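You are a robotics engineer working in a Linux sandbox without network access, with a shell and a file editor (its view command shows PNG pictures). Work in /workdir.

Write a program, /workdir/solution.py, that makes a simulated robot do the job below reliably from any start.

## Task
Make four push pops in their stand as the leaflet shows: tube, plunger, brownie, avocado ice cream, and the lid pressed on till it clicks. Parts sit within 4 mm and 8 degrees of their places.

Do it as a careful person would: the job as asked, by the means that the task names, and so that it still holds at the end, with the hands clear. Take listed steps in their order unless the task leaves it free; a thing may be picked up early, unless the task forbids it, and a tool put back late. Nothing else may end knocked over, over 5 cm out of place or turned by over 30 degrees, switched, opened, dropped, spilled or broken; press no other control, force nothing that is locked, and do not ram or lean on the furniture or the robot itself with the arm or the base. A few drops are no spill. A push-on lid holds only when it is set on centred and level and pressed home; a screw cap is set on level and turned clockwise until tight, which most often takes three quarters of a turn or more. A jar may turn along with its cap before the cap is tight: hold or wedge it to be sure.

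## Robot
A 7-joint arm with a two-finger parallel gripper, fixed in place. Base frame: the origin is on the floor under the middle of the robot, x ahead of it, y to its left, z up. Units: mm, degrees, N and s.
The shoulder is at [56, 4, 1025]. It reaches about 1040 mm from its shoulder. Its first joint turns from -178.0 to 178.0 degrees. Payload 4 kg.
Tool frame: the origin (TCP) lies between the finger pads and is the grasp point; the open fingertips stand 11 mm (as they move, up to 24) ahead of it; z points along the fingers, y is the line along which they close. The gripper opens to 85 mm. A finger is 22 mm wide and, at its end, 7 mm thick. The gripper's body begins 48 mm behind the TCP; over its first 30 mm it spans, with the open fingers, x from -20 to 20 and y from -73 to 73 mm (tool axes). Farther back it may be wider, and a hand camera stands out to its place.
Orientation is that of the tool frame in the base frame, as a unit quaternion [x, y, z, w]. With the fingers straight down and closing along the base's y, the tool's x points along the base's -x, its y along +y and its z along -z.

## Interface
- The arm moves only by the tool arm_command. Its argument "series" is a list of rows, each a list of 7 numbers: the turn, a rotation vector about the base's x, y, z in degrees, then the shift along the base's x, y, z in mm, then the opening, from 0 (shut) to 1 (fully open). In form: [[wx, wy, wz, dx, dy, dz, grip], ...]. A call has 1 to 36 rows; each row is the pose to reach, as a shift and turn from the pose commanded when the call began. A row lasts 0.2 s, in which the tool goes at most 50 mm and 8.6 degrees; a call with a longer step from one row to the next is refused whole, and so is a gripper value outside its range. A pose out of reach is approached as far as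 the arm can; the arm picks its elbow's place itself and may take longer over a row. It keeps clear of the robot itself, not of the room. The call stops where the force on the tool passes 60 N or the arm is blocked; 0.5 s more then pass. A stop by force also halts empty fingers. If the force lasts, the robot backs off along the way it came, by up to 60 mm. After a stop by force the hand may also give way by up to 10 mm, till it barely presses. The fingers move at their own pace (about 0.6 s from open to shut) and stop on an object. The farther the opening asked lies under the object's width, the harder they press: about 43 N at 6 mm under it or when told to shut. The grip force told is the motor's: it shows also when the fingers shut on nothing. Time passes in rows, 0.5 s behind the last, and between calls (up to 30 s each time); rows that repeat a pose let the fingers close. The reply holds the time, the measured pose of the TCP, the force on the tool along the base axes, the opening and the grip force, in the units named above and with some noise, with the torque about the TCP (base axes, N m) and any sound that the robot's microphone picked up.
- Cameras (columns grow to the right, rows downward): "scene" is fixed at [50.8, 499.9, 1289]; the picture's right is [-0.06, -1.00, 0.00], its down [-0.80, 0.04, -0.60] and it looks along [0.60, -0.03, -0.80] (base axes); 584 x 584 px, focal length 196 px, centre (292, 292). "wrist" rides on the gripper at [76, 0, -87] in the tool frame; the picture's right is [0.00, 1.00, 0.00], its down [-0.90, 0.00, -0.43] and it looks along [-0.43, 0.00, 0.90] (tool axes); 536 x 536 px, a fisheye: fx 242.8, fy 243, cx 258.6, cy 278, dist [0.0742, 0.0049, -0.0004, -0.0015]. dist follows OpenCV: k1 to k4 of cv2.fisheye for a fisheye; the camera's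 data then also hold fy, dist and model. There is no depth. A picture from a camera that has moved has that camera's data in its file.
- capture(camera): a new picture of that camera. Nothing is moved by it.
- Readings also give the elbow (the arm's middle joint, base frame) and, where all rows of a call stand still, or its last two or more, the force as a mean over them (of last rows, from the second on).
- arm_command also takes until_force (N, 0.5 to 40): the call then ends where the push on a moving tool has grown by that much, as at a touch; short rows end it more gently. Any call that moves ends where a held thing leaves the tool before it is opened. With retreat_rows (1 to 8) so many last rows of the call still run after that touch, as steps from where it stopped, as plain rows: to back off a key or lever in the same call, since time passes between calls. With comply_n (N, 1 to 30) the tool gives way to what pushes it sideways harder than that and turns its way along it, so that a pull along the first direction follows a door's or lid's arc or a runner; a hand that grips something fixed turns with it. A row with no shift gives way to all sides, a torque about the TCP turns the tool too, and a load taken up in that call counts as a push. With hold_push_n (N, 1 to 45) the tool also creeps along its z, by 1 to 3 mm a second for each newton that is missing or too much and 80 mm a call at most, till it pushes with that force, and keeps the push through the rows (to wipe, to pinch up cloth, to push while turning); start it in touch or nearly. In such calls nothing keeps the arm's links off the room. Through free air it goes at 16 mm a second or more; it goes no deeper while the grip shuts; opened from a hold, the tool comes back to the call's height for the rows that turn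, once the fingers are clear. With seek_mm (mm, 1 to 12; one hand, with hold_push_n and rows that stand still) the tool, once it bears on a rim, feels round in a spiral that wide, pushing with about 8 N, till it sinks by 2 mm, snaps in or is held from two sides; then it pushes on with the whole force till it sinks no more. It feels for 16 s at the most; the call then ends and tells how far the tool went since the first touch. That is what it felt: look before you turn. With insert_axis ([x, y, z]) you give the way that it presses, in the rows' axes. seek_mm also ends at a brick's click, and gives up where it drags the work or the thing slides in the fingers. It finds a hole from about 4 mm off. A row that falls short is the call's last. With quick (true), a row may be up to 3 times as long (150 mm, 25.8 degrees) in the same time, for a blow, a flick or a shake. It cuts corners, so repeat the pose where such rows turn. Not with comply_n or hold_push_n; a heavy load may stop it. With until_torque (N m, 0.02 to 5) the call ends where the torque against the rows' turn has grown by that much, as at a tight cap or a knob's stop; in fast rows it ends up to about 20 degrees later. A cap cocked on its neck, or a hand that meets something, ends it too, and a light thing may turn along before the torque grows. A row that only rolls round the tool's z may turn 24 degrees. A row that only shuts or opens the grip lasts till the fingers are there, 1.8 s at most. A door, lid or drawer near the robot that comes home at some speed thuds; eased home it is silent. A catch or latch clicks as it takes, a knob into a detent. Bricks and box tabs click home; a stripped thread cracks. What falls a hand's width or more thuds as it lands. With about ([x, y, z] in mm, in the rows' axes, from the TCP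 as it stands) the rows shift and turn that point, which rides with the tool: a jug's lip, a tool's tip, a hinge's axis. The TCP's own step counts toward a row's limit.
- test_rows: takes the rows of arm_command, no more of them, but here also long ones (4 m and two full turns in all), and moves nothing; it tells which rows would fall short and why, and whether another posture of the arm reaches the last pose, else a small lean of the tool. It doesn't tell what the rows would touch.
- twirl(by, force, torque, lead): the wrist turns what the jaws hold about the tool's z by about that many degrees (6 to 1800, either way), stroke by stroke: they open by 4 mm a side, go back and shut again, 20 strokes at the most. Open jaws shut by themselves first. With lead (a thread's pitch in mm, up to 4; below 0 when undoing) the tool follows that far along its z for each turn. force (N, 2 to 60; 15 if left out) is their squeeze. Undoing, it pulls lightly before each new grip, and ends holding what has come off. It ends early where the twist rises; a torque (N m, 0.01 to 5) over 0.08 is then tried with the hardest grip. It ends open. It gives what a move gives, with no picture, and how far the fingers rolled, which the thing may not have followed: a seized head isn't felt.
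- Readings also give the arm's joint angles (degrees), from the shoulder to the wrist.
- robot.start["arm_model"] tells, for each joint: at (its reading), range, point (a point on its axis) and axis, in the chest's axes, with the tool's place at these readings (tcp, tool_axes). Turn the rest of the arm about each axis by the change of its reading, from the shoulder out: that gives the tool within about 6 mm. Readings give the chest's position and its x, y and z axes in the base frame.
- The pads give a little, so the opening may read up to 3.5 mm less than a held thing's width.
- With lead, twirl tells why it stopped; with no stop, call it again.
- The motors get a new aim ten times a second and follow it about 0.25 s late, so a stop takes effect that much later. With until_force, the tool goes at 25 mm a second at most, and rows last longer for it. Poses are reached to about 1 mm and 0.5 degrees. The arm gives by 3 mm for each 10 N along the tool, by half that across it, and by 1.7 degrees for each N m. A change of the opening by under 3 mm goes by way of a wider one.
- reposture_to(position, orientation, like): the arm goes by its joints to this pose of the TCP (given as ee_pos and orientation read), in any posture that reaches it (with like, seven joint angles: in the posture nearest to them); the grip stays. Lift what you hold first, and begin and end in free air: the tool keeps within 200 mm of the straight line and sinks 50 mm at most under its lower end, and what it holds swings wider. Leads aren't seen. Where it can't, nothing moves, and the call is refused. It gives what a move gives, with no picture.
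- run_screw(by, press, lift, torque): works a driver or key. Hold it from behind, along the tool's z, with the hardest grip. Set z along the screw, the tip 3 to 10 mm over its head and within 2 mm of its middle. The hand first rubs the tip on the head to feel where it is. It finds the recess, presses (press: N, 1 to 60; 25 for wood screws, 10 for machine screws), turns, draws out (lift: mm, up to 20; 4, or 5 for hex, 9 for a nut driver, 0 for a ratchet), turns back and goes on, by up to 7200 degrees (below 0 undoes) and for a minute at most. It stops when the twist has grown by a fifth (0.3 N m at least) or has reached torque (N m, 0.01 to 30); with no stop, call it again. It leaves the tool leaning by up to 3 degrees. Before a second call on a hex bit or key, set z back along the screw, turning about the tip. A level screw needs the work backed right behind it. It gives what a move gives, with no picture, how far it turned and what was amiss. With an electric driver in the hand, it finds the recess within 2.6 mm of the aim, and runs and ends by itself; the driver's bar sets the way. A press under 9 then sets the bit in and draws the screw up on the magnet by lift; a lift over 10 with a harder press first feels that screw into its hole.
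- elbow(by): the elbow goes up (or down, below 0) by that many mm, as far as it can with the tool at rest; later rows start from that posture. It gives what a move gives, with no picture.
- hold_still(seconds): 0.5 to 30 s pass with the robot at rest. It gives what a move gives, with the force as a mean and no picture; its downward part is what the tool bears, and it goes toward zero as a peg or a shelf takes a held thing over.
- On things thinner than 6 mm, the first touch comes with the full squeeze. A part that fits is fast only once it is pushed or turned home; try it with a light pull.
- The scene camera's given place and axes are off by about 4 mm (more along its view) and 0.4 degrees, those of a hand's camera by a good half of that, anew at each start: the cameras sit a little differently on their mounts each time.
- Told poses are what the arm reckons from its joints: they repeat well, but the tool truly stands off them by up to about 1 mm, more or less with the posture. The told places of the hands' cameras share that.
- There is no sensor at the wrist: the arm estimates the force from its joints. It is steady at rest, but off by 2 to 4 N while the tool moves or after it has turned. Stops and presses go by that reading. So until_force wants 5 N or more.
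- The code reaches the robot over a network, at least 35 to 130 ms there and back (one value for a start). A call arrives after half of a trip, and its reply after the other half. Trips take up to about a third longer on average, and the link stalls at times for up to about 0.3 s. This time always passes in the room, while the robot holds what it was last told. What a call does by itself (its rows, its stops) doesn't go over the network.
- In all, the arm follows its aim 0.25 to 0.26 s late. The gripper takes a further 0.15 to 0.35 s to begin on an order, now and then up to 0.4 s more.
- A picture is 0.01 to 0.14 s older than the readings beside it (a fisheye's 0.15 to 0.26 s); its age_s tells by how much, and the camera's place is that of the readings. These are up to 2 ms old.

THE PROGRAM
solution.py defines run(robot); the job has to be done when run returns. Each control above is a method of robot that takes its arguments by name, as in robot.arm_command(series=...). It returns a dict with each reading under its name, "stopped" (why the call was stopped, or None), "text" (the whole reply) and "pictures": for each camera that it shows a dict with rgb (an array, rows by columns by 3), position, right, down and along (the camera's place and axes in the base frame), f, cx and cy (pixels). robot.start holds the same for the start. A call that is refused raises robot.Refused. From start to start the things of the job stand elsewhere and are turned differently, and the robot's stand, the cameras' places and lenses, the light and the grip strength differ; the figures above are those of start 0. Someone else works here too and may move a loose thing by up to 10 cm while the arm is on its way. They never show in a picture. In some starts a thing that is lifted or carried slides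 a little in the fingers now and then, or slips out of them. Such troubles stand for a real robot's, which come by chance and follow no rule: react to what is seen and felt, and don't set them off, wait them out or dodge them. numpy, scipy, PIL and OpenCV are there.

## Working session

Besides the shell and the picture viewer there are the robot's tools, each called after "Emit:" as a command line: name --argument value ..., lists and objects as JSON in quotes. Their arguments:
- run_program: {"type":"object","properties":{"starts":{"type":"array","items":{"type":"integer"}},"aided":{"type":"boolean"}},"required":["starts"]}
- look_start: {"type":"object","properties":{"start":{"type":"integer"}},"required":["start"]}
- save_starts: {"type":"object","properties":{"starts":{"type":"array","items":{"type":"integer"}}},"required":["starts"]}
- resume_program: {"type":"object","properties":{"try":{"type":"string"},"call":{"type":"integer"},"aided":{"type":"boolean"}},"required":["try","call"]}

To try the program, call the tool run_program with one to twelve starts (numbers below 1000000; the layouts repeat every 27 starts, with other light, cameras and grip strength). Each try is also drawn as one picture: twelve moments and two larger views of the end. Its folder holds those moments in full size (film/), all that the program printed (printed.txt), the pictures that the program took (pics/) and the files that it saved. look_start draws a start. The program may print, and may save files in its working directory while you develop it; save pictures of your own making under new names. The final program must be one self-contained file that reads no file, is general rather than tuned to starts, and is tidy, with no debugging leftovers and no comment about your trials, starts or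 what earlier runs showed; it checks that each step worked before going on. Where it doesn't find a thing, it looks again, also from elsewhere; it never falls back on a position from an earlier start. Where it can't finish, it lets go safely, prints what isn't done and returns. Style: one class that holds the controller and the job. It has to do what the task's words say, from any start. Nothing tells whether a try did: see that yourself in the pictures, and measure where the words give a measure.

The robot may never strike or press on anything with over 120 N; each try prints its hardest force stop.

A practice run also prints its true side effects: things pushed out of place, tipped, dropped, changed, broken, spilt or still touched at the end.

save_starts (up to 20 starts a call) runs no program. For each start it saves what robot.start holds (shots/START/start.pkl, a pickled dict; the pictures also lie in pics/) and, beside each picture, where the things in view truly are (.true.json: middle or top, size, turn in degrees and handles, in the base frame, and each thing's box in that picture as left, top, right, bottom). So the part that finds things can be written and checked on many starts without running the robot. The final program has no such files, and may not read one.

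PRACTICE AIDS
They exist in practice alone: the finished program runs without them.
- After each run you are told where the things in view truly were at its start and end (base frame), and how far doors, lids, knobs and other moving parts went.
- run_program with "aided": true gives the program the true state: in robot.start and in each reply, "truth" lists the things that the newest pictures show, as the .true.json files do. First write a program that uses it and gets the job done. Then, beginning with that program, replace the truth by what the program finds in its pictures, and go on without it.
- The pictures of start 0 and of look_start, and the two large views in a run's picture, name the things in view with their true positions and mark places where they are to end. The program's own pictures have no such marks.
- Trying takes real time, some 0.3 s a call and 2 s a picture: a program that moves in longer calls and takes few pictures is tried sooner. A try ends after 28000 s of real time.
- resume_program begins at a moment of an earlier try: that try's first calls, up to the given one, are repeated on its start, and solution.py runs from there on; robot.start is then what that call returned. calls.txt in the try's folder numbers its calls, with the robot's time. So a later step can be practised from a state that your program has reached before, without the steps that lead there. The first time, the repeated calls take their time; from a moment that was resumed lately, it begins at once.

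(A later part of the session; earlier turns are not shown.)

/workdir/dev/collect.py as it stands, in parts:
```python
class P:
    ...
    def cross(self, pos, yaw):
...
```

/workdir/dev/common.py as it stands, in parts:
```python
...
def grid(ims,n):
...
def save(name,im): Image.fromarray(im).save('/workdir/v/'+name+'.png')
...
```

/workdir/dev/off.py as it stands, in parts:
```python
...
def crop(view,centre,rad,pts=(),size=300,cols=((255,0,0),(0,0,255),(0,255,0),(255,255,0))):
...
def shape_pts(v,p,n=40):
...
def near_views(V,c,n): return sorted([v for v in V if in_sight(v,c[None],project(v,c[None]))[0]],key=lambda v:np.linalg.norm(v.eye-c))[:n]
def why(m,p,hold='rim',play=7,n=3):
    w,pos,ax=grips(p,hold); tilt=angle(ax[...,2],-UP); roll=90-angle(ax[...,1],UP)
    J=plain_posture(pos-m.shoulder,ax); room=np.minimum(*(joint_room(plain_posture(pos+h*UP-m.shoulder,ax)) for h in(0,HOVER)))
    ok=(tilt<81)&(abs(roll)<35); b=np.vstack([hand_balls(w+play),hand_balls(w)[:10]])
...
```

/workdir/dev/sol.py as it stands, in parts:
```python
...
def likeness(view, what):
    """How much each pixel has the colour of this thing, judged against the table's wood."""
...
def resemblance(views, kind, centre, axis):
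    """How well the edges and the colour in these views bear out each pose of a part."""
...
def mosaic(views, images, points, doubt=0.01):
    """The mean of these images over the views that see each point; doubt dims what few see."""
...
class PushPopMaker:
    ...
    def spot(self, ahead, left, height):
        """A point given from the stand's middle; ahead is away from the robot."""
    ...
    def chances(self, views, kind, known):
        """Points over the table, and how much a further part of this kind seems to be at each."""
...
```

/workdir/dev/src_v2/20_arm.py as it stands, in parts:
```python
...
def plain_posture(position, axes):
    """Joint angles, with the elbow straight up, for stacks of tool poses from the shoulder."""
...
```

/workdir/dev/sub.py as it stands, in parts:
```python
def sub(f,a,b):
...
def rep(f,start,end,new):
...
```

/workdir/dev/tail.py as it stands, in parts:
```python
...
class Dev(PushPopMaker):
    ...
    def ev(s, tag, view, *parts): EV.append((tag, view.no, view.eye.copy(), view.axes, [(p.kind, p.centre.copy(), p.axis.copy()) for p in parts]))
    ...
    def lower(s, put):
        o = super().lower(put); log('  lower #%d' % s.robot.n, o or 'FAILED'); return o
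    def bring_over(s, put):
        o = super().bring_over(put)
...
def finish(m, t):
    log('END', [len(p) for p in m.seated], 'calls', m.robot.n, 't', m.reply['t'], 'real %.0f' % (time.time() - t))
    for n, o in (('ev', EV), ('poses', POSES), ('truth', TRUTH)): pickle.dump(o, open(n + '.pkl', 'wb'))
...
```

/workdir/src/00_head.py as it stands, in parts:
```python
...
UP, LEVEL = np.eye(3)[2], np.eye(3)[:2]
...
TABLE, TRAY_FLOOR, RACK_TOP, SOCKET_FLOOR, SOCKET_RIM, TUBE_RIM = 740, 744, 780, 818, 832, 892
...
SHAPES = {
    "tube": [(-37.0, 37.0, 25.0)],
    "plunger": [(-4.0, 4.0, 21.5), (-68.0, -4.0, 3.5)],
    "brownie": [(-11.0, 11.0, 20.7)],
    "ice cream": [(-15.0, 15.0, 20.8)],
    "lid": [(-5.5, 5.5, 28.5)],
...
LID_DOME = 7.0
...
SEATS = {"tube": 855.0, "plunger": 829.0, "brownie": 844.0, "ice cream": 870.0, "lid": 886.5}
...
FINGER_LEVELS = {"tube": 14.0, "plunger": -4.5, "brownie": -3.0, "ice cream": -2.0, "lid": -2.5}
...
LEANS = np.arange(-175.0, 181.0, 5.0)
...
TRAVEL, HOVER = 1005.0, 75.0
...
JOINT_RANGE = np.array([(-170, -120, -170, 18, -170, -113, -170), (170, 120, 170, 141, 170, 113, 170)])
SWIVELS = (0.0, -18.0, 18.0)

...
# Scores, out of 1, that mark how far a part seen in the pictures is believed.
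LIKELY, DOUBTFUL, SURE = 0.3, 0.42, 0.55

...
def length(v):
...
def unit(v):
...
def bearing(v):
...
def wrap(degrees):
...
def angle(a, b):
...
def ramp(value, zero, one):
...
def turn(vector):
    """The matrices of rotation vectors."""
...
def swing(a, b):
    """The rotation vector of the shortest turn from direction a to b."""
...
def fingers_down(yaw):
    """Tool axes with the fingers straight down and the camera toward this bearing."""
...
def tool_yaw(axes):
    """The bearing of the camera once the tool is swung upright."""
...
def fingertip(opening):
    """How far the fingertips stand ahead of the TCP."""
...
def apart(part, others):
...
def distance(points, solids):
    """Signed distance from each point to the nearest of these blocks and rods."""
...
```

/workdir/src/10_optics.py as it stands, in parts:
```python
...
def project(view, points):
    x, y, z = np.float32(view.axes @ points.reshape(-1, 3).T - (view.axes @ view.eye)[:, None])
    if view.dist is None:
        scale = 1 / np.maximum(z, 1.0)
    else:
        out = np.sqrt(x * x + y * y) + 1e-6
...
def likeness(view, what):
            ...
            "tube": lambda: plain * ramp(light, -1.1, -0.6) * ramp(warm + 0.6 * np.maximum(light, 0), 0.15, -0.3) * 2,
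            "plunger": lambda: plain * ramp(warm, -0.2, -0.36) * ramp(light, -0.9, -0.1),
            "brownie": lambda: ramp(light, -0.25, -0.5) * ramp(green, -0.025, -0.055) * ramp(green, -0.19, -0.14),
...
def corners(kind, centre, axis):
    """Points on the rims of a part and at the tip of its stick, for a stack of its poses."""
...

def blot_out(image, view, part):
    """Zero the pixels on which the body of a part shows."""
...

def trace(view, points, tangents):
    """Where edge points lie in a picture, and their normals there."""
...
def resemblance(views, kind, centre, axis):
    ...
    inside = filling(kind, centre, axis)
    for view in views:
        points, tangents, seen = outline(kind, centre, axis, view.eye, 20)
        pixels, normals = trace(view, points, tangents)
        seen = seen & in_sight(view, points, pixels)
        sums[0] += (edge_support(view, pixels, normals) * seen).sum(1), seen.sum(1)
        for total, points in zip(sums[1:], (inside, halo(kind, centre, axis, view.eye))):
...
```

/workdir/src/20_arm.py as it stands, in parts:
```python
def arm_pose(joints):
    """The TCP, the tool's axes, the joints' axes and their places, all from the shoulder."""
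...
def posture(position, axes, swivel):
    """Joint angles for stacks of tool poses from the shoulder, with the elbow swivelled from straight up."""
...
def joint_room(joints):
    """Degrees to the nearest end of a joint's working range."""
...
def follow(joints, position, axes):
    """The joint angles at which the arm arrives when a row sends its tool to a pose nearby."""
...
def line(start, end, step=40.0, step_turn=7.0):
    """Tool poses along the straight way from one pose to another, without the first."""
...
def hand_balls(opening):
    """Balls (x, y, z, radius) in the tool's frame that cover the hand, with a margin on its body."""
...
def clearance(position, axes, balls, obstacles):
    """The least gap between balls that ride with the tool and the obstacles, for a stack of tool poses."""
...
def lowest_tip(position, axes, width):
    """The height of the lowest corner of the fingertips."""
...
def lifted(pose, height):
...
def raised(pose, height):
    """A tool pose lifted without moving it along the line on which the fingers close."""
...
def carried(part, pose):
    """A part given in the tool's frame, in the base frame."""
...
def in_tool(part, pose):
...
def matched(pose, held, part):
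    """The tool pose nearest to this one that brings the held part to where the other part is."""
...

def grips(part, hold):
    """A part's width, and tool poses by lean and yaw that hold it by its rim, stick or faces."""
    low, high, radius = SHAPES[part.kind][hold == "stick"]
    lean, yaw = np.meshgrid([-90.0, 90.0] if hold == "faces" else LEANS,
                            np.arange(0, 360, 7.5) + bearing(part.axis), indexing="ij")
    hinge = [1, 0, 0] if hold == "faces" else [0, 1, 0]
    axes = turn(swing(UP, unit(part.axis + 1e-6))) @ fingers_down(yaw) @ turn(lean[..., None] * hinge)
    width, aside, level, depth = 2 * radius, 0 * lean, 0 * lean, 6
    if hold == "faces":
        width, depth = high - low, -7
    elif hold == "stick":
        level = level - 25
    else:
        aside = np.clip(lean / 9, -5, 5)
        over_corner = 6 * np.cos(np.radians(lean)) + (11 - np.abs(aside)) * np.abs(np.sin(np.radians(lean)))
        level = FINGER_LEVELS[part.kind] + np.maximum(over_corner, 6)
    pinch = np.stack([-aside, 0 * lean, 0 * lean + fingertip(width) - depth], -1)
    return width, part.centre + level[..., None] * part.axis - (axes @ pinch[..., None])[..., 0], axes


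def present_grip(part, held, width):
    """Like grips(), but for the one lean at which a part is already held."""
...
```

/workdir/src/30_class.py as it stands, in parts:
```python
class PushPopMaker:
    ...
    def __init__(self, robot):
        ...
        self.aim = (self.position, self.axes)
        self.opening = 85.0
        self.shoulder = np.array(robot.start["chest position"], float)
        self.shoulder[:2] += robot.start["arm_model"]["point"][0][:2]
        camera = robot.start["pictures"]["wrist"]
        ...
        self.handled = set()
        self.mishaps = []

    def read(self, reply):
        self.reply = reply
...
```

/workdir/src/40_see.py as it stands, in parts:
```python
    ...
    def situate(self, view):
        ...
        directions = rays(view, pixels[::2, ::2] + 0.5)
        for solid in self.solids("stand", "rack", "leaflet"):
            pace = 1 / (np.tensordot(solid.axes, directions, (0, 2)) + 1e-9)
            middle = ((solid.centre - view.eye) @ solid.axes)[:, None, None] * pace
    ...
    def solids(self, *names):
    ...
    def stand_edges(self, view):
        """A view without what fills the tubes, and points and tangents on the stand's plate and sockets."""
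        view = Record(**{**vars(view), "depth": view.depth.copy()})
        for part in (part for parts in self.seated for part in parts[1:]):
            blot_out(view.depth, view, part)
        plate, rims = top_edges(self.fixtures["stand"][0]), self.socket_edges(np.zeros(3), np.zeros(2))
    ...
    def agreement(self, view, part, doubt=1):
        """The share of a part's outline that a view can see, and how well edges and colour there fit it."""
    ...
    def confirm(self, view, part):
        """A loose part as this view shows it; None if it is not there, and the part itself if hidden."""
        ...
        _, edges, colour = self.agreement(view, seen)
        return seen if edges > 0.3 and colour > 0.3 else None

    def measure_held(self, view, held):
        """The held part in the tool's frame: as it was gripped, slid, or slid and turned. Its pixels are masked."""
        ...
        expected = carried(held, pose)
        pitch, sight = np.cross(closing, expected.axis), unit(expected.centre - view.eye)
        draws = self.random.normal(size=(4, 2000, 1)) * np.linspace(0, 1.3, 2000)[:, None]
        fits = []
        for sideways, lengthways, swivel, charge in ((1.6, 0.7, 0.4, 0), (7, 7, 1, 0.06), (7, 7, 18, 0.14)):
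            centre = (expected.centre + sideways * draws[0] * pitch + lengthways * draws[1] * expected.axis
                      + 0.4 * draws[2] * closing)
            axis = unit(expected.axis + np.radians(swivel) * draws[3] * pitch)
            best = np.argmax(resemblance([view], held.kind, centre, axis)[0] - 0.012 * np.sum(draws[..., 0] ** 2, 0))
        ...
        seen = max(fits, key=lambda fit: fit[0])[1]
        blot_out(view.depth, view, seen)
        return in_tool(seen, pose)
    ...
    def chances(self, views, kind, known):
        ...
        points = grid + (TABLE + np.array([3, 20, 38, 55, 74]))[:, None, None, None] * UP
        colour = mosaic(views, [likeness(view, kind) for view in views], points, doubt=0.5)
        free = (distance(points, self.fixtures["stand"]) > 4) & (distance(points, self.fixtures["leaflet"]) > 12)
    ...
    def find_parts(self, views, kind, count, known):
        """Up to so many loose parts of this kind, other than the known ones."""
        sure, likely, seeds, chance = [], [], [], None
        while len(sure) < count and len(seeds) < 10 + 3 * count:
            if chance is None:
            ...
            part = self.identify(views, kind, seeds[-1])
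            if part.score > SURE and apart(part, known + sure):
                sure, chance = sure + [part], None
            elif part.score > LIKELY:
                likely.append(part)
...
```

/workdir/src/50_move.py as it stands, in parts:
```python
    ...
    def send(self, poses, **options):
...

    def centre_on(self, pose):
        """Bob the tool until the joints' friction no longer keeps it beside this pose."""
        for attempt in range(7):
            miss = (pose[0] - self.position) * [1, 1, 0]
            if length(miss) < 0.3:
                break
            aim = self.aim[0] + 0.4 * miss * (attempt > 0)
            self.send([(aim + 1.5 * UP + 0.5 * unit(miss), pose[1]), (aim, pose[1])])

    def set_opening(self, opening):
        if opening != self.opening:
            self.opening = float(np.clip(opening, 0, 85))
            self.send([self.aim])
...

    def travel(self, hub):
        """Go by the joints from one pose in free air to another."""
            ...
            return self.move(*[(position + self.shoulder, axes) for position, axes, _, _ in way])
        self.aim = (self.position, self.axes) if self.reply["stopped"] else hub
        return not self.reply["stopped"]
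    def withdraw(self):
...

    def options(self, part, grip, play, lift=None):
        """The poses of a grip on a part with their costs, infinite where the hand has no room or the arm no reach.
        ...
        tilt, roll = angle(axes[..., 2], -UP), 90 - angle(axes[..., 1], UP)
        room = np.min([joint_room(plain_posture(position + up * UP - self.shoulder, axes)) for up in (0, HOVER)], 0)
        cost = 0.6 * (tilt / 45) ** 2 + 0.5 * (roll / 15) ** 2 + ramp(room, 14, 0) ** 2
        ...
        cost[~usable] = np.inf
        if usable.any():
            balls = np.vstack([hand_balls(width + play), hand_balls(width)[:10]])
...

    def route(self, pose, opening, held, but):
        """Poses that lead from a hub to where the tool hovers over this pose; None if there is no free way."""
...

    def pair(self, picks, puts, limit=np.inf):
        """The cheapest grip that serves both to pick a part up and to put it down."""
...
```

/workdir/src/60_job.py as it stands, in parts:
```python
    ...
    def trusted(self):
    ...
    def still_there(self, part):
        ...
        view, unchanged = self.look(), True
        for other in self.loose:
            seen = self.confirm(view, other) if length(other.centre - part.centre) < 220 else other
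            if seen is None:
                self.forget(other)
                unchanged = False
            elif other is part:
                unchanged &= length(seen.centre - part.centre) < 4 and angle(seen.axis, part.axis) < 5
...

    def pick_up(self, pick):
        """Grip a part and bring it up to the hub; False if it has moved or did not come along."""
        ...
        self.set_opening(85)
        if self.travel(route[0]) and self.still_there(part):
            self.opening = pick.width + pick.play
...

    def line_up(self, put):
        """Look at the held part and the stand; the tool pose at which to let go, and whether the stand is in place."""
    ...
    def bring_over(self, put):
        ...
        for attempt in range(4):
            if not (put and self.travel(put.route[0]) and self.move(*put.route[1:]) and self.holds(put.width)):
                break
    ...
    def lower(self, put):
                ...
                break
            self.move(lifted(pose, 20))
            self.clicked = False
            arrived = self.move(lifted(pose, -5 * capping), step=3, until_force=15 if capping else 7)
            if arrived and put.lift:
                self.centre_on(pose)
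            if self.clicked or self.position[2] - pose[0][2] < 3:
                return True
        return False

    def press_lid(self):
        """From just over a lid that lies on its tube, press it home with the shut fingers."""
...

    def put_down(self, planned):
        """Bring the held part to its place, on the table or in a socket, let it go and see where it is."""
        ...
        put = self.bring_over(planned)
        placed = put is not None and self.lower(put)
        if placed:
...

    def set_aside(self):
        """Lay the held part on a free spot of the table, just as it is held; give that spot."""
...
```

```bash
cd /workdir && cat > /tmp/e7.py <<'E'
import sys,re,glob; sys.path.insert(0,'dev')
from sub import *
H='src/00_head.py'; O='src/10_optics.py'; A='src/20_arm.py'; J='src/60_job.py'; S='src/40_see.py'; M='src/50_move.py'
sub(H,'SWIVELS = (0.0, -18.0, 18.0)','# How far the elbow is swung aside from straight up.\nSWIVELS = (0.0, -25.0, 25.0)')
rep(M,'    def travel(','        self.aim = (self.position, self.axes) if','''    def travel(self, hub, swivel=0.0):
        """Go by the joints from one pose in free air to another; the tool dips where the elbow swivels."""
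        if swivel != self.swivel:
            self.swivel = swivel
            start, end = (self.hub(position, 0.0, TRAVEL + 90)[0] for position, _ in (self.aim, hub))
            return self.move((start, self.aim[1])) and self.travel((end, hub[1]), swivel) and self.move(hub)
        goal = posture(hub[0] - self.shoulder, hub[1], swivel)
        if np.abs(goal - self.joints).max() < 2:
            return self.move(hub)
        try:
            self.read(self.robot.reposture_to(position=hub[0].tolist(), like=goal.tolist(),
                                              orientation=Rotation.from_matrix(hub[1]).as_quat().tolist()))
        except self.robot.Refused:
            way = [arm_pose(self.joints + (goal - self.joints) * share) for share in np.linspace(0.1, 1, 10)]
            return self.move(*[(position + self.shoulder, axes) for position, axes, _, _ in way], hub)
''')
sub('src/30_class.py','        self.opening = 85.0\n','        self.opening = 85.0\n        self.swivel = 0.0\n')
rep(M,'        room = np.min([joint_room(plain','        if usable.any():','''        cost = np.where((tilt < 81) & (np.abs(roll) < 35), 0.6 * (tilt / 45) ** 2 + 0.5 * (roll / 15) ** 2, np.inf)
        for place, frame in self.mishaps:
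            cost += 1.5 * (length(position - place) < 25) * (np.sum(axes * frame, (-1, -2)) > 2.8)
        usable = cost < np.inf
        if usable.any():
            cost[usable] += self.strain(position[usable], axes[usable]).min(0)
        usable = cost < np.inf
''')
sub(M,'    def options(','''    def strain(self, position, axes):
        """For each swivel, a cost for nearing the joints' ends at and over these tool poses."""
        ends = np.array([position, position + HOVER * UP]) - self.shoulder
        room = np.array([joint_room(posture(ends, axes, swivel)).min(0) for swivel in SWIVELS])
        return np.where(room > 0, ramp(room, 14, 0) ** 2 + np.abs(SWIVELS)[:, None] / 50, np.inf)

    def options(''')
rep(M,'    def route(','    def pair(','''    def way_in(self, pose, swivel, balls, load, obstacles):
        """Poses that lead from a hub to where the tool hovers over this pose; None if there is no free way."""
        position, axes = self.hub(pose[0] - 100 * pose[1][:, 2], tool_yaw(pose[1]))
        first, last = (posture(end[0] - self.shoulder, end[1], swivel) for end in ((position, axes), pose))
        first[6] = np.clip(last[6] + wrap(first[6] - last[6]), -162, 162)
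        hub, near = (position, arm_pose(first)[1]), raised(pose, 25)
        for back, rise in ((0, 0), (0, 60), (25, 0), (25, 60), (0, 120), (50, 0), (50, 60)):
            hover = (raised(pose, HOVER)[0] - back * unit(pose[1][:, 2] * [1, 1, 0]), pose[1])
            ways = [hub, raised(hover, rise), hover] if rise else [hub, hover]
            steps = [step for start, end in zip(ways, ways[1:]) for step in line(start, end, 15)]
            room = clearance(*map(np.array, zip(*steps, *line(hover, near, 15))), balls, obstacles)
            wanted = np.minimum(np.arange(len(room), 0, -1) * 0.8, 10)
            if np.any(room < wanted) or clearance(*map(np.array, zip(*steps)), load, obstacles).min() < 3:
                continue
            joints = first
            for position, axes in steps[::2] + [hover, near, pose]:
                joints = follow(joints, position - self.shoulder, axes)
                elbow = arm_pose(joints)[3][3] + self.shoulder
                if joint_room(joints) < -2 or distance(elbow, self.solids("wall")) < 85:
                    break
            else:
                return ways
        return None

    def cheapest(self, options, lean, held=None):
        """The cheapest of the options at one lean, with its route; without a route it is struck out instead."""
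        yaw = np.argmin(options.cost[lean])
        pose = options.position[lean, yaw], options.axes[lean, yaw]
        held = held or in_tool(options.part, pose)
        load = np.insert(corners(held.kind, held.centre[None], held.axis[None])[0], 3, 4, axis=1)
        balls, obstacles = hand_balls(options.width + options.play), self.obstacles(options.part.beside)
        for strain, swivel in sorted(zip(self.strain(pose[0][None], pose[1][None])[:, 0], SWIVELS)):
            route = strain < np.inf and self.way_in(pose, swivel, balls, load, obstacles)
            if route:
                return Record(**vars(options), pose=pose, route=route, swivel=swivel, held=held)
        options.cost[lean, yaw] = np.inf
        return None

''')
sub(J,'self.travel(route[0])','self.travel(route[0], pick.swivel)')
sub(J,'self.travel(put.route[0])','self.travel(put.route[0], put.swivel)')
sub(S,'''        pitch, sight = np.cross(closing, expected.axis), unit(expected.centre - view.eye)
''','''        along = expected.axis if abs(held.axis[1]) < 0.7 else self.axes[:, 2]
        pitch, sight = np.cross(closing, along), unit(expected.centre - view.eye)
''')
sub(S,'''            centre = (expected.centre + sideways * draws[0] * pitch + lengthways * draws[1] * expected.axis
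                      + 0.4 * draws[2] * closing)
''','''            centre = (expected.centre + sideways * draws[0] * pitch + lengthways * draws[1] * along
                      + 0.4 * draws[2] * closing)
''')
sub(S,'return seen if edges > 0.3 and colour > 0.3 else None','return seen if edges > (0.3 if colour > 0.2 else 0.4) else None')
s=open('dev/off.py').read().replace('plain_posture(pos-m.shoulder,ax)','posture(pos-m.shoulder,ax,0.)').replace('plain_posture(pos+h*UP-m.shoulder,ax)','posture(pos+h*UP-m.shoulder,ax,0.)'); open('dev/off.py','w').write(s)
E
python /tmp/e7.py && ./build.sh && cd dev && export OMP_NUM_THREADS=1 OPENBLAS_NUM_THREADS=1 && cat > t36.py <<'E'
from off import *
for run,st in (('016_start11',473),('016_start13',401)):
    m,view,nos=load(run,st); p=[p for p in m.loose if p.kind=='plunger'][0]; print(run)
    print([np.isfinite(o.cost).sum() for o in m.pick_options(p,'faces')])
    o=m.pick_options(p,'faces')[1]
    for l,y in np.argwhere(np.isfinite(o.cost)):
        pose=o.position[l,y],o.axes[l,y]; held=in_tool(p,pose); load_=np.insert(corners(held.kind, held.centre[None], held.axis[None])[0], 3, 4, axis=1)
        P=list(map(np.array,zip(*[raised(pose,h) for h in range(0,200,15)]))); print(' ',o.cost[l,y].round(1),m.strain(pose[0][None],pose[1][None])[:,0],clearance(*P,hand_balls(15),m.obstacles(p)).round(),clearance(*P,load_,m.obstacles(p)).round())
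    t=time.time(); pl=m.next_plan('plunger',[2]); print(pl and (pl.cost,pl.pick.swivel,pl.put.swivel,pl.pick.width),time.time()-t)
E
python t36.py
```

```text
016_start11
[np.int64(2), np.int64(2)]
  2.4 [0.37 0.5  1.08] [ 5.  7. 16. 30. 40. 50. 50. 50. 50. 50. 50. 50. 50. 50.] [-3. -4. -2.  3. 20. 50. 50. 50. 50. 50. 50. 50. 50. 50.]
  3.6 [0.63 0.5  1.34] [ 2.  5.  8. 15. 25. 34. 45. 50. 50. 50. 50. 50. 50. 50.] [-3. -4. -1.  3. 19. 50. 50. 50. 50. 50. 50. 50. 50. 50.]
(np.float64(2.504694441498352), 0.0, 0.0, 8.0) 6.411837339401245
016_start13
[np.int64(1), np.int64(2)]
  3.4 [inf 0.5 0.5] [ 2.  7. 15. 33. 37. 39. 44. 50. 50. 50. 50. 50. 50. 50.] [-2. -4. -5.  1. 24. 34. 41. 47. 50. 50. 50. 50. 50. 50.]
  3.3 [inf 0.5 0.5] [ 3.  6. 12. 20. 28. 32. 37. 46. 50. 50. 50. 50. 50. 50.] [-2. -4. -5.  1. 22. 35. 41. 47. 50. 50. 50. 50. 50. 50.]
(np.float64(2.8216939156727285), -25.0, 0.0, 8.0) 6.671564102172852
```

```bash
cd /workdir && cat > /tmp/e8.py <<'E'
import sys,re,glob; sys.path.insert(0,'dev')
from sub import *
H='src/00_head.py'; O='src/10_optics.py'; A='src/20_arm.py'; J='src/60_job.py'; S='src/40_see.py'; M='src/50_move.py'
sub(S,'''                sure, chance = sure + [part], None
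''','''                sure, seeds, chance = sure + [part], seeds[:-1], None
''')
sub(S,'len(seeds) < 10 + 3 * count','len(seeds) < 12 + 2 * count')
sub(M,'''        if swivel != self.swivel:
''','''        if self.aim[0][2] < TRAVEL - 45 or angle(self.aim[1][:, 2], -UP) > 15:
            self.withdraw()
        if swivel != self.swivel:
''')
rep(A,'def grips(','def present_grip','''def grips(part, hold):
    """A part's width, and tool poses that hold it by its rim, stick or faces: a row for each grip, turned round it."""
    low, high, radius = SHAPES[part.kind][hold == "stick"]
    lean, yaw = np.meshgrid([-90.0, 90.0] * 3 if hold == "faces" else LEANS,
                            np.arange(0, 360, 7.5) + bearing(part.axis), indexing="ij")
    hinge = [1, 0, 0] if hold == "faces" else [0, 1, 0]
    axes = turn(swing(UP, unit(part.axis + 1e-6))) @ fingers_down(yaw) @ turn(lean[..., None] * hinge)
    width, aside, level, depth = 2 * radius, 0 * lean, 0 * lean, 6
    if hold == "faces":
        width, aside, depth = high - low + 1, aside + np.repeat([0, -7, 7], 2)[:, None], -7
    elif hold == "stick":
        level = level - 25
    else:
        aside = np.clip(lean / 9, -5, 5)
        over_corner = 6 * np.cos(np.radians(lean)) + (11 - np.abs(aside)) * np.abs(np.sin(np.radians(lean)))
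        level = FINGER_LEVELS[part.kind] + np.maximum(over_corner, 6)
    pinch = np.stack([-aside, 0 * lean, 0 * lean + fingertip(width) - depth], -1)
    return width, part.centre + level[..., None] * part.axis - (axes @ pinch[..., None])[..., 0], axes


''')
sub(J,'        for other in self.loose:\n            seen = self.confirm(view, other) if length(other.centre - part.centre) < 220 else other\n',
 '        for other in [other for other in self.trusted() if other is not part] + [part]:\n            seen = self.confirm(view, other) if length(other.centre - part.centre) < 220 else other\n')
rep(J,'    def pick_up(','    def line_up','''    def recover(self, point):
        """Lay down what the fingers still hold, and look for it there or else round this point."""
        self.withdraw()
        if self.held and self.width > self.opening + 3:
            point = self.set_aside()
        self.held = None
        self.look_again(point)

    def pick_up(self, pick):
        """Grip a part and bring it up to the hub; False if it has moved or did not come along."""
        part, route, count = pick.part.beside, pick.route, len(self.loose)
        self.set_opening(85)
        if self.travel(route[0], pick.swivel) and self.still_there(part):
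            self.opening = pick.width + pick.play
            if self.move(*route[1:]):
                if self.still_there(part):
                    self.grip(pick, part)
                if self.move(*route[::-1]) and self.held and self.holds(pick.width):
                    return True
            self.mishaps.append(pick.pose)
        if len(self.loose) < count:
            self.recover(part.centre)
        return False

    def grip(self, pick, part):
        """From over a part, go down, shut the fingers on it if it is still there, and rise a little."""
        pose = matched(pick.pose, pick.held, part)
        arrived = self.move(raised(pose, 30)) and self.move(pose, step=5, until_force=9)
        if not arrived and length(self.position - pose[0]) > 2:
            self.forget(part)
        elif self.still_there(part):
            self.forget(part)
            self.handled.add(part.kind)
            self.clicked = False
            self.set_opening(pick.width - 12)
            if self.holds(pick.width):
                self.held = in_tool(part, (self.position, self.axes))
                self.held.centre[1], self.held.axis = pick.held.centre[1], pick.held.axis
            else:
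                self.set_opening(pick.width + pick.play)
        self.move(raised(self.aim, 30), step=12)

''')
sub(J,'''            self.move(lifted(pose, 20))
            self.clicked = False
            arrived = self.move(lifted(pose, -5 * capping), step=3, until_force=15 if capping else 7)
            if arrived and put.lift:
                self.centre_on(pose)
            if self.clicked or self.position[2] - pose[0][2] < 3:
''','''            self.centre_on(lifted(pose, 16))
            arrived = self.move(lifted(self.aim, -16 - 6 * capping), step=3, until_force=15 if capping else 7)
            if arrived and put.lift:
                self.centre_on(pose)
            if self.clicked or self.position[2] - pose[0][2] < (8 if put.part.socket is None else 3):
''')
rep(M,'    def centre_on(','    def set_opening','''    def centre_on(self, pose):
        """Go to a pose nearby, and bob the tool until the joints' friction no longer keeps it beside it."""
        if length(self.aim[0] - pose[0]) > 1.5:
            self.move(pose)
        for attempt in range(7):
            miss = (pose[0] - self.position) * [1, 1, 0]
            if length(miss) < 0.3:
                break
            aim = self.aim[0] + 0.4 * miss * (attempt > 0)
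            self.send([(aim + 1.5 * UP + 0.5 * unit(miss), pose[1]), (aim, pose[1])])

''')
rep(J,'        placed = put is not None and self.lower(put)','    def set_aside','''        if put is None or not self.lower(put):
            self.mishaps.append(planned.pose)
            self.recover(self.position)
            return
        self.set_opening(put.width + put.play)
        self.held = None
        self.move(raised(self.aim, 30), step=15)
        if kind == "lid" and socket is not None and not self.clicked:
            self.press_lid(put.pose)
        self.move(*put.route[::-1])
        if socket is None or not self.inspect(kind, socket):
            self.look_again(put.part.centre)

''')
rep(J,'    def press_lid(','    def put_down','''    def press_lid(self, pose):
        """Press a lid that was let go at this pose home with the shut fingers."""
        touching = lifted(pose, TUBE_RIM + LID_DOME - lowest_tip(*pose, 0))
        self.move(lifted(touching, 20))
        self.set_opening(0)
        self.move(lifted(touching, -15), step=3, until_force=28)
        self.move(lifted(touching, 20), step=15)

''')
sub('dev/tail.py',"'real %.0f' % (time.time() - t))","'real %.0f' % (time.time() - t), 'MB', __import__('resource').getrusage(0).ru_maxrss // 1024)")
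sub('dev/tail.py',"o or 'FAILED'); return o\n    def bring","o or 'FAILED', s.position - put.pose[0], s.reply['wrist_force']); return o\n    def bring")
E
python /tmp/e8.py && ./build.sh dev/tail.py && cd dev && export OMP_NUM_THREADS=1 OPENBLAS_NUM_THREADS=1 && python - <<'E'
from off import *
m,view,nos=load('016_start14',39); V=[view(n) for n in nos if n<=39]; K=[p for p in m.loose if p.kind not in('plunger','tube')]
for p in m.find_parts(V,'plunger',4,K): print((p.centre-m.stand.centre)@turn(m.stand.yaw*UP),p.axis@turn(m.stand.yaw*UP),p.score)
m,view,nos=load('016_start13',204); E={e[1]:e for e in pickle.load(open('/workdir/runs/016_start13/ev.pkl','rb')) if e[0]=='held'}
for n in (221,225):
    v=view(n); k,c,a=E[n][4][1]; h=in_tool(Record(kind=k,centre=c,axis=a),(m.position,m.axes)); o=m.measure_held(v,h); print(o.centre-h.centre,m.agreement(view(n),carried(o,(m.position,m.axes))))
E
```

```text
[-128.05  -21.49  812.76] [-0. -0.  1.] 0.7683518309030475
[-180.78   21.73  761.7 ] [0.27 0.92 0.29] 0.6053498644151669
[-160.99  174.1   761.45] [0.48 0.83 0.26] 0.5523842548175901
[239.12 135.63 760.65] [-0.87  0.12  0.48] 0.3712186498227327
[1.65 0.7  0.25] (np.float64(0.6388888888888888), np.float64(0.5687116350446428), np.float64(0.6324007034301757))
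[ 2.89 -0.04  0.63] (np.float64(0.6574074074074074), np.float64(0.541148132748074), np.float64(0.6262418746948242))
```

```bash
cd /workdir/dev && export OMP_NUM_THREADS=1 OPENBLAS_NUM_THREADS=1 && python - <<'E'
from off import *
m,view,nos=load('016_start14',39); V=[view(n) for n in nos if n<=39]; K=[p for p in m.loose if p.kind not in('tube',) and p.score>.42]
uv=lambda c:(c-m.stand.centre)@turn(m.stand.yaw*UP)
P,ch=m.chances(V,'plunger',K); c=m.spot(-127.8,165.5,761.7); near=length(P-c)<20; print([ch[i][near[i]].max().round(2) for i in range(3)])
idf=m.identify
def spy(V,k,s): p=idf(V,k,s); print(uv(s).round(),ch[length(P-s)<.1].round(2),uv(p.centre).round(),round(p.score,2)); return p
m.identify=spy; m.find_parts(V,'plunger',1,K); spy(V,'plunger',c)
save('a',np.hstack([cv2.resize(np.uint8(np.clip(ch[1][::-1,::-1],0,.5)*500),None,fx=1.6,fy=1.6),cv2.resize(np.uint8(np.clip(mosaic(V,[likeness(v,'plunger') for v in V],P[1],.5)[::-1,::-1],0,1)*255),None,fx=1.6,fy=1.6)]))
E
```

```text
[np.float64(0.11), np.float64(0.16), np.float64(0.18)]
[180. -80. 814.] [0.32] [189. -80. 761.] 0.23
[ 176. -100.  814.] [0.3] [187. -97. 762.] 0.23
[224. 136. 760.] [0.29] [238. 135. 761.] 0.32
[ 172. -240.  778.] [0.28] [ 180. -237.  771.] 0.27
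[ 168. -152.  814.] [0.28] [ 177. -147.  761.] 0.28
[208. 108. 814.] [0.28] [219. 113. 761.] 0.27
[220. 128. 778.] [0.27] [238. 135. 761.] 0.32
[ 172. -124.  814.] [0.27] [ 181. -141.  762.] 0.2
[192. -48. 814.] [0.24] [196. -47. 752.] 0.22
[ 164. -244.  760.] [0.23] [ 180. -237.  770.] 0.27
[212. 116. 795.] [0.23] [222. 126. 757.] 0.31
[ 180. -160.  795.] [0.23] [ 184. -169.  777.] 0.26
[-212. -332.  743.] [0.23] [-210. -318.  766.] 0.16
[196.  16. 814.] [0.21] [203.  19. 761.] 0.26
[-128.  166.  762.] [] [-128.  166.  762.] 0.45
```

View /workdir/v/a.png

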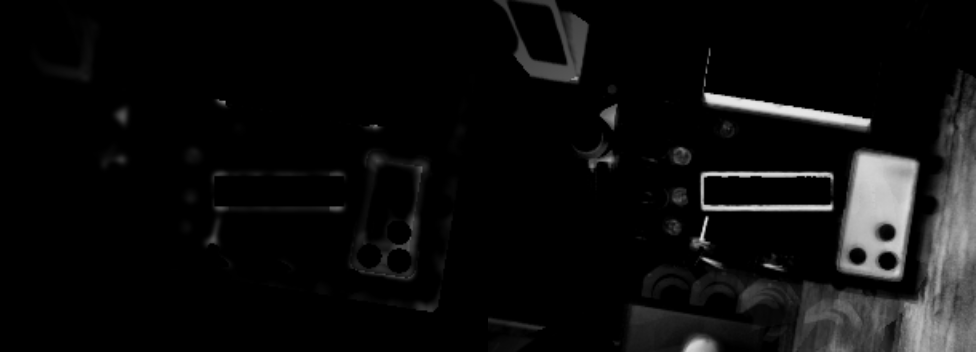

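```bash
cd /workdir && cat > /tmp/e9.py <<'E'
import sys,re,glob; sys.path.insert(0,'dev')
from sub import *
H='src/00_head.py'; O='src/10_optics.py'; A='src/20_arm.py'; J='src/60_job.py'; S='src/40_see.py'; M='src/50_move.py'
rep(O,'def blot_out(','def trace','''def cover(view, part):
    """The pixels on which the body of a part shows."""
    shown = project(view, corners(part.kind, part.centre[None], part.axis[None])[0, :24])
    hull = cv2.convexHull(np.int32(shown + 0.1 * (shown - shown.mean(0)) + 0.5))
    return cv2.fillConvexPoly(np.zeros(view.depth.shape, np.uint8), hull, 1) > 0


def hide(view, part):
    """Let a view see no farther than the front of a part."""
    view.depth = np.minimum(view.depth, np.float32(np.where(cover(view, part), length(part.centre - view.eye) - 22, 3000)))


''')
sub(S,'blot_out(view.depth, view, part)','hide(view, part)')
sub(S,'view = Record(**{**vars(view), "depth": view.depth.copy()})','view = Record(**vars(view))')
sub(S,'blot_out(view.depth, view, seen)','hide(view, seen)')
sub(S,'''        for view in views:
            for part in known:
                if part.kind == kind:
                    blot_out(likeness(view, kind), view, part)
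''','''        colours = [likeness(view, kind) * ~view.pale for view in views]
        for view, colour in zip(views, colours):
            for part in known:
                if part.kind == kind:
                    colour[cover(view, part)] = 0
                    hide(view, part)
''')
sub(S,'mosaic(views, [likeness(view, kind) for view in views], points, doubt=0.5)','mosaic(views, colours, points, doubt=0.5)')
sub(S,'''        if view.dist is None:
            return
''','''        view.pale = np.zeros((height, width), bool)
        if view.dist is None:
            return
''')
sub(S,'''        for solid in self.solids("stand", "rack", "leaflet"):
''','''        for solid in self.solids("stand", "leaflet", "rack"):
            view.pale = view.depth < 3000
''')
E
python /tmp/e9.py && ./build.sh dev/tail.py && cd dev && export OMP_NUM_THREADS=1 OPENBLAS_NUM_THREADS=1 && cat > t37.py <<'E'
# first stock of earlier runs against the truth
from off import *
NM={'tube':'tube','plunger':'plunger','brownie':'brownie','ice cream':'avocado','lid':'lid'}
for run in sys.argv[1:]:
    d='/workdir/runs/'+run; st=int(sorted(glob.glob(d+'/state*.pkl'))[0][-8:-4])
    m,view,nos=load(run,st); V=[view(n) for n in nos if n<=st]; old=m.loose; m.loose=[]; F=[]; idf=m.identify
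    def spy(V,k,s): p=idf(V,k,s); F.append(p); return p
    m.identify=spy; m.take_stock(V)
    new=[(p.kind,round(p.score,2)) for p in m.loose if min(length(p.centre-q.centre) for q in old if q.kind==p.kind)>2]
    print(run,'min',[round(float(min(p.score for p in m.loose if p.kind==k)),2) for k in SEATS],'n',len(m.loose),len(F),'false',round(max([0]+[p.score for p in F if apart(p,m.loose)]),2),new)
E
(python t37.py 016_start{1,2,4,6,9,11,12} > /tmp/o5 2>&1 &) ; python t37.py 016_start{13,14,22} 014_start{0,3,5,10}; sleep 10; cat /tmp/o5
```

```text
016_start13 min [0.65, 0.58, 0.69, 0.71, 0.64] n 20 30 false 0.42 []
016_start14 min [0.66, 0.49, 0.7, 0.71, 0.73] n 20 40 false 0.28 [('plunger', np.float64(0.49))]
016_start22 min [0.62, 0.57, 0.65, 0.72, 0.68] n 20 25 false 0.28 []
014_start0 min [0.66, 0.55, 0.65, 0.71, 0.74] n 20 41 false 0.41 []
014_start3 min [0.63, 0.52, 0.65, 0.67, 0.74] n 20 39 false 0.38 []
014_start5 min [0.64, 0.58, 0.67, 0.69, 0.73] n 20 20 false 0 []
014_start10 min [0.63, 0.55, 0.7, 0.71, 0.68] n 20 41 false 0.28 []
016_start1 min [0.65, 0.51, 0.67, 0.72, 0.74] n 20 41 false 0.28 []
016_start2 min [0.63, 0.63, 0.69, 0.74, 0.72] n 20 21 false 0.24 []
016_start4 min [0.66, 0.52, 0.68, 0.7, 0.74] n 20 42 false 0.39 []
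016_start6 min [0.64, 0.47, 0.76, 0.72, 0.74] n 20 40 false 0.29 []
016_start9 min [0.65, 0.58, 0.72, 0.7, 0.73] n 20 27 false 0.28 []
016_start11 min [0.67, 0.57, 0.69, 0.72, 0.74] n 20 22 false 0.27 []
016_start12 min [0.63, 0.53, 0.76, 0.71, 0.73] n 20 39 false 0.4 []
```

```bash
cd /workdir/dev && export OMP_NUM_THREADS=1 OPENBLAS_NUM_THREADS=1 && cat > t38.py <<'E'
from off import *
ims=[]
for run in sys.argv[2:]:
    d='/workdir/runs/'+run; st=int(sorted(glob.glob(d+'/state*.pkl'))[0][-8:-4])
    m,view,nos=load(run,st); V=[view(n) for n in nos if n<=st]; old=m.loose; m.loose=[p for p in old if p.kind not in('plunger',)]; F=[]; idf=m.identify
    def spy(V,k,s): p=idf(V,k,s); F.append(p); return p
    m.identify=spy; m.loose=[p for p in m.loose if p.kind!='tube']; m.loose+=m.find_parts(V,'plunger',4,m.loose)
    V=[view(n) for n in nos if n<=st]
    for p in sorted([p for p in F if apart(p,m.loose) and p.score>.35],key=lambda p:-p.score)[:1]+[p for p in m.loose if p.score<.53]:
        W=near_views(V,p.centre,5); print(run,((p.centre-m.stand.centre)@turn(m.stand.yaw*UP)).round(),round(angle(p.axis,UP)),round(p.score,2),resemblance(W,p.kind,p.centre[None],p.axis[None]).T, np.array([m.agreement(v,p)[1] for v in W]))
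        ims+=[crop(v,p.centre-20*p.axis,55,[shape_pts(v,p,24)],200) for v in W[:3]]
save(sys.argv[1],grid(ims,6))
E
(python t38.py b 016_start{4,6,12} > /tmp/o5 2>&1 &) ; python t38.py a 016_start13 014_start{0,3}; sleep 5; cat /tmp/o5; python -c "
from PIL import Image; import numpy as np
Image.fromarray(np.vstack([np.array(Image.open('../v/%s.png'%n)) for n in 'ab'])).save('../v/a.png')"
```

```text
016_start13 [230. 527. 765.] 108 0.4 [[0.31 0.97 0.31]] [0.44 0.34]
014_start0 [193. 537. 762.] 109 0.39 [[0.3  0.95 0.34]] [0.41 0.32]
014_start3 [-225.  -81.  762.] 75 0.52 [[0.51 0.81 0.04]] [0.57 0.5  0.55 0.54 0.53]
016_start4 [-227.   -5.  762.] 75 0.52 [[0.5  0.81 0.03]] [0.62 0.6  0.58 0.49 0.44]
016_start6 [-281.   13.  762.] 75 0.5 [[0.48 0.81 0.  ]] [0.55 0.63 0.51 0.45 0.45]
016_start6 [-277. -118.  762.] 75 0.47 [[0.52 0.79 0.07]] [0.59 0.56 0.68 0.48 0.59]
016_start12 [179. 545. 767.] 105 0.41 [[0.32 0.92 0.35]] [0.44 0.33]
016_start12 [-226.   55.  762.] 75 0.53 [[0.56 0.76 0.01]] [0.56 0.7  0.66 0.56 0.56]
```

View /workdir/v/a.png

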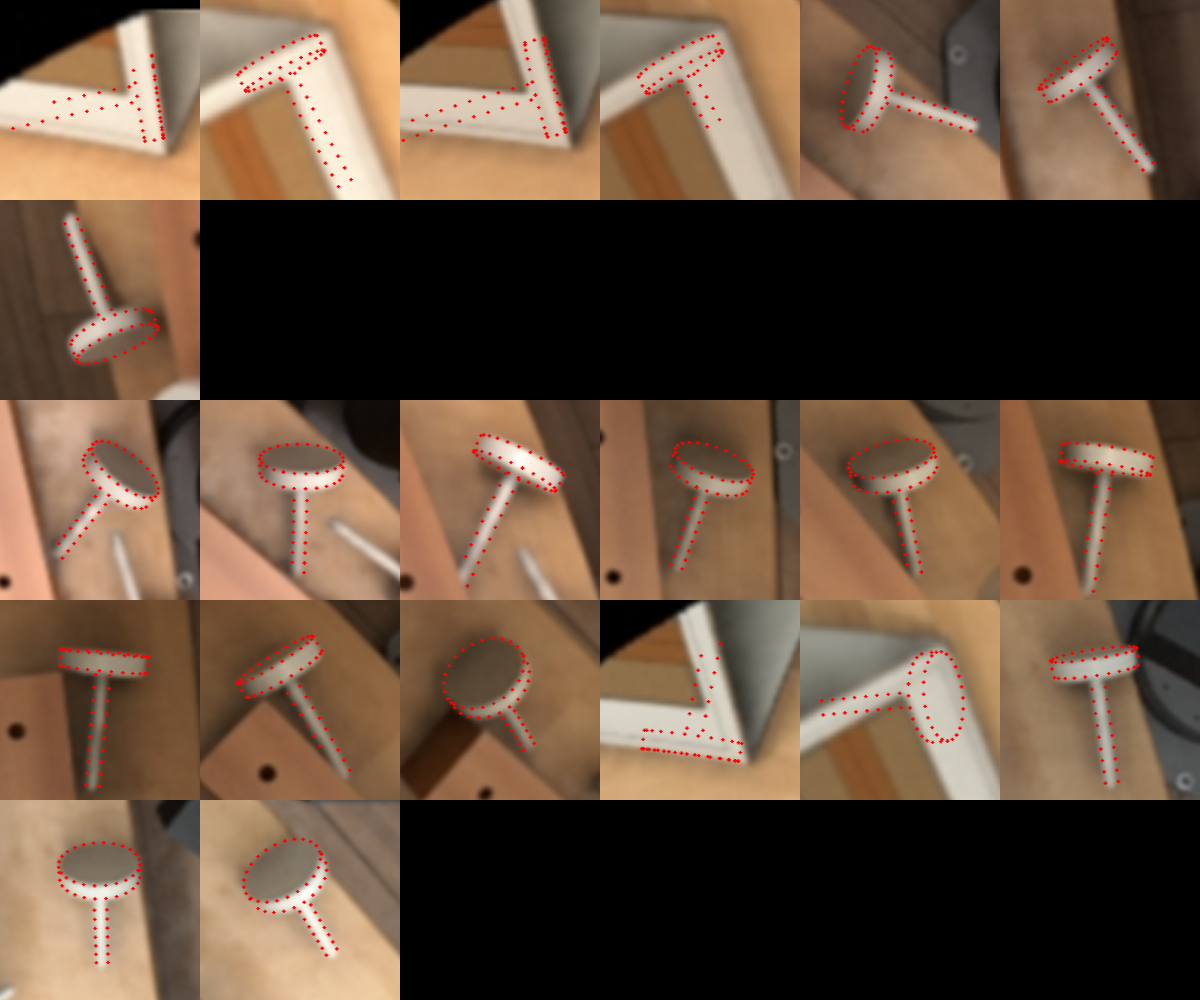

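```bash
cd /workdir && cat > /tmp/e10.py <<'E'
import sys,re,glob; sys.path.insert(0,'dev')
from sub import *
H='src/00_head.py'; O='src/10_optics.py'; A='src/20_arm.py'; J='src/60_job.py'; S='src/40_see.py'; M='src/50_move.py'
sub(O,'ramp(light, -0.9, -0.1),','ramp(light, -0.9, -0.1) * 1.15,')
sub(H,'0.3, 0.42, 0.55','0.3, 0.44, 0.53')
sub(S,'''            if part.score > SURE and''','''            part.score -= 0.1 * min(sum(length(place - part.centre) < 25 for place in self.vacant), 2)
            if part.score > SURE and''')
sub(J,'''                self.forget(other)
''','''                self.forget(other)
                self.vacant.append(other.centre)
''')
sub('src/30_class.py','        self.mishaps = []\n','        self.mishaps = []\n        self.vacant = []\n')
E
python /tmp/e10.py && ./build.sh dev/tail.py
```

```text
(no output)
```

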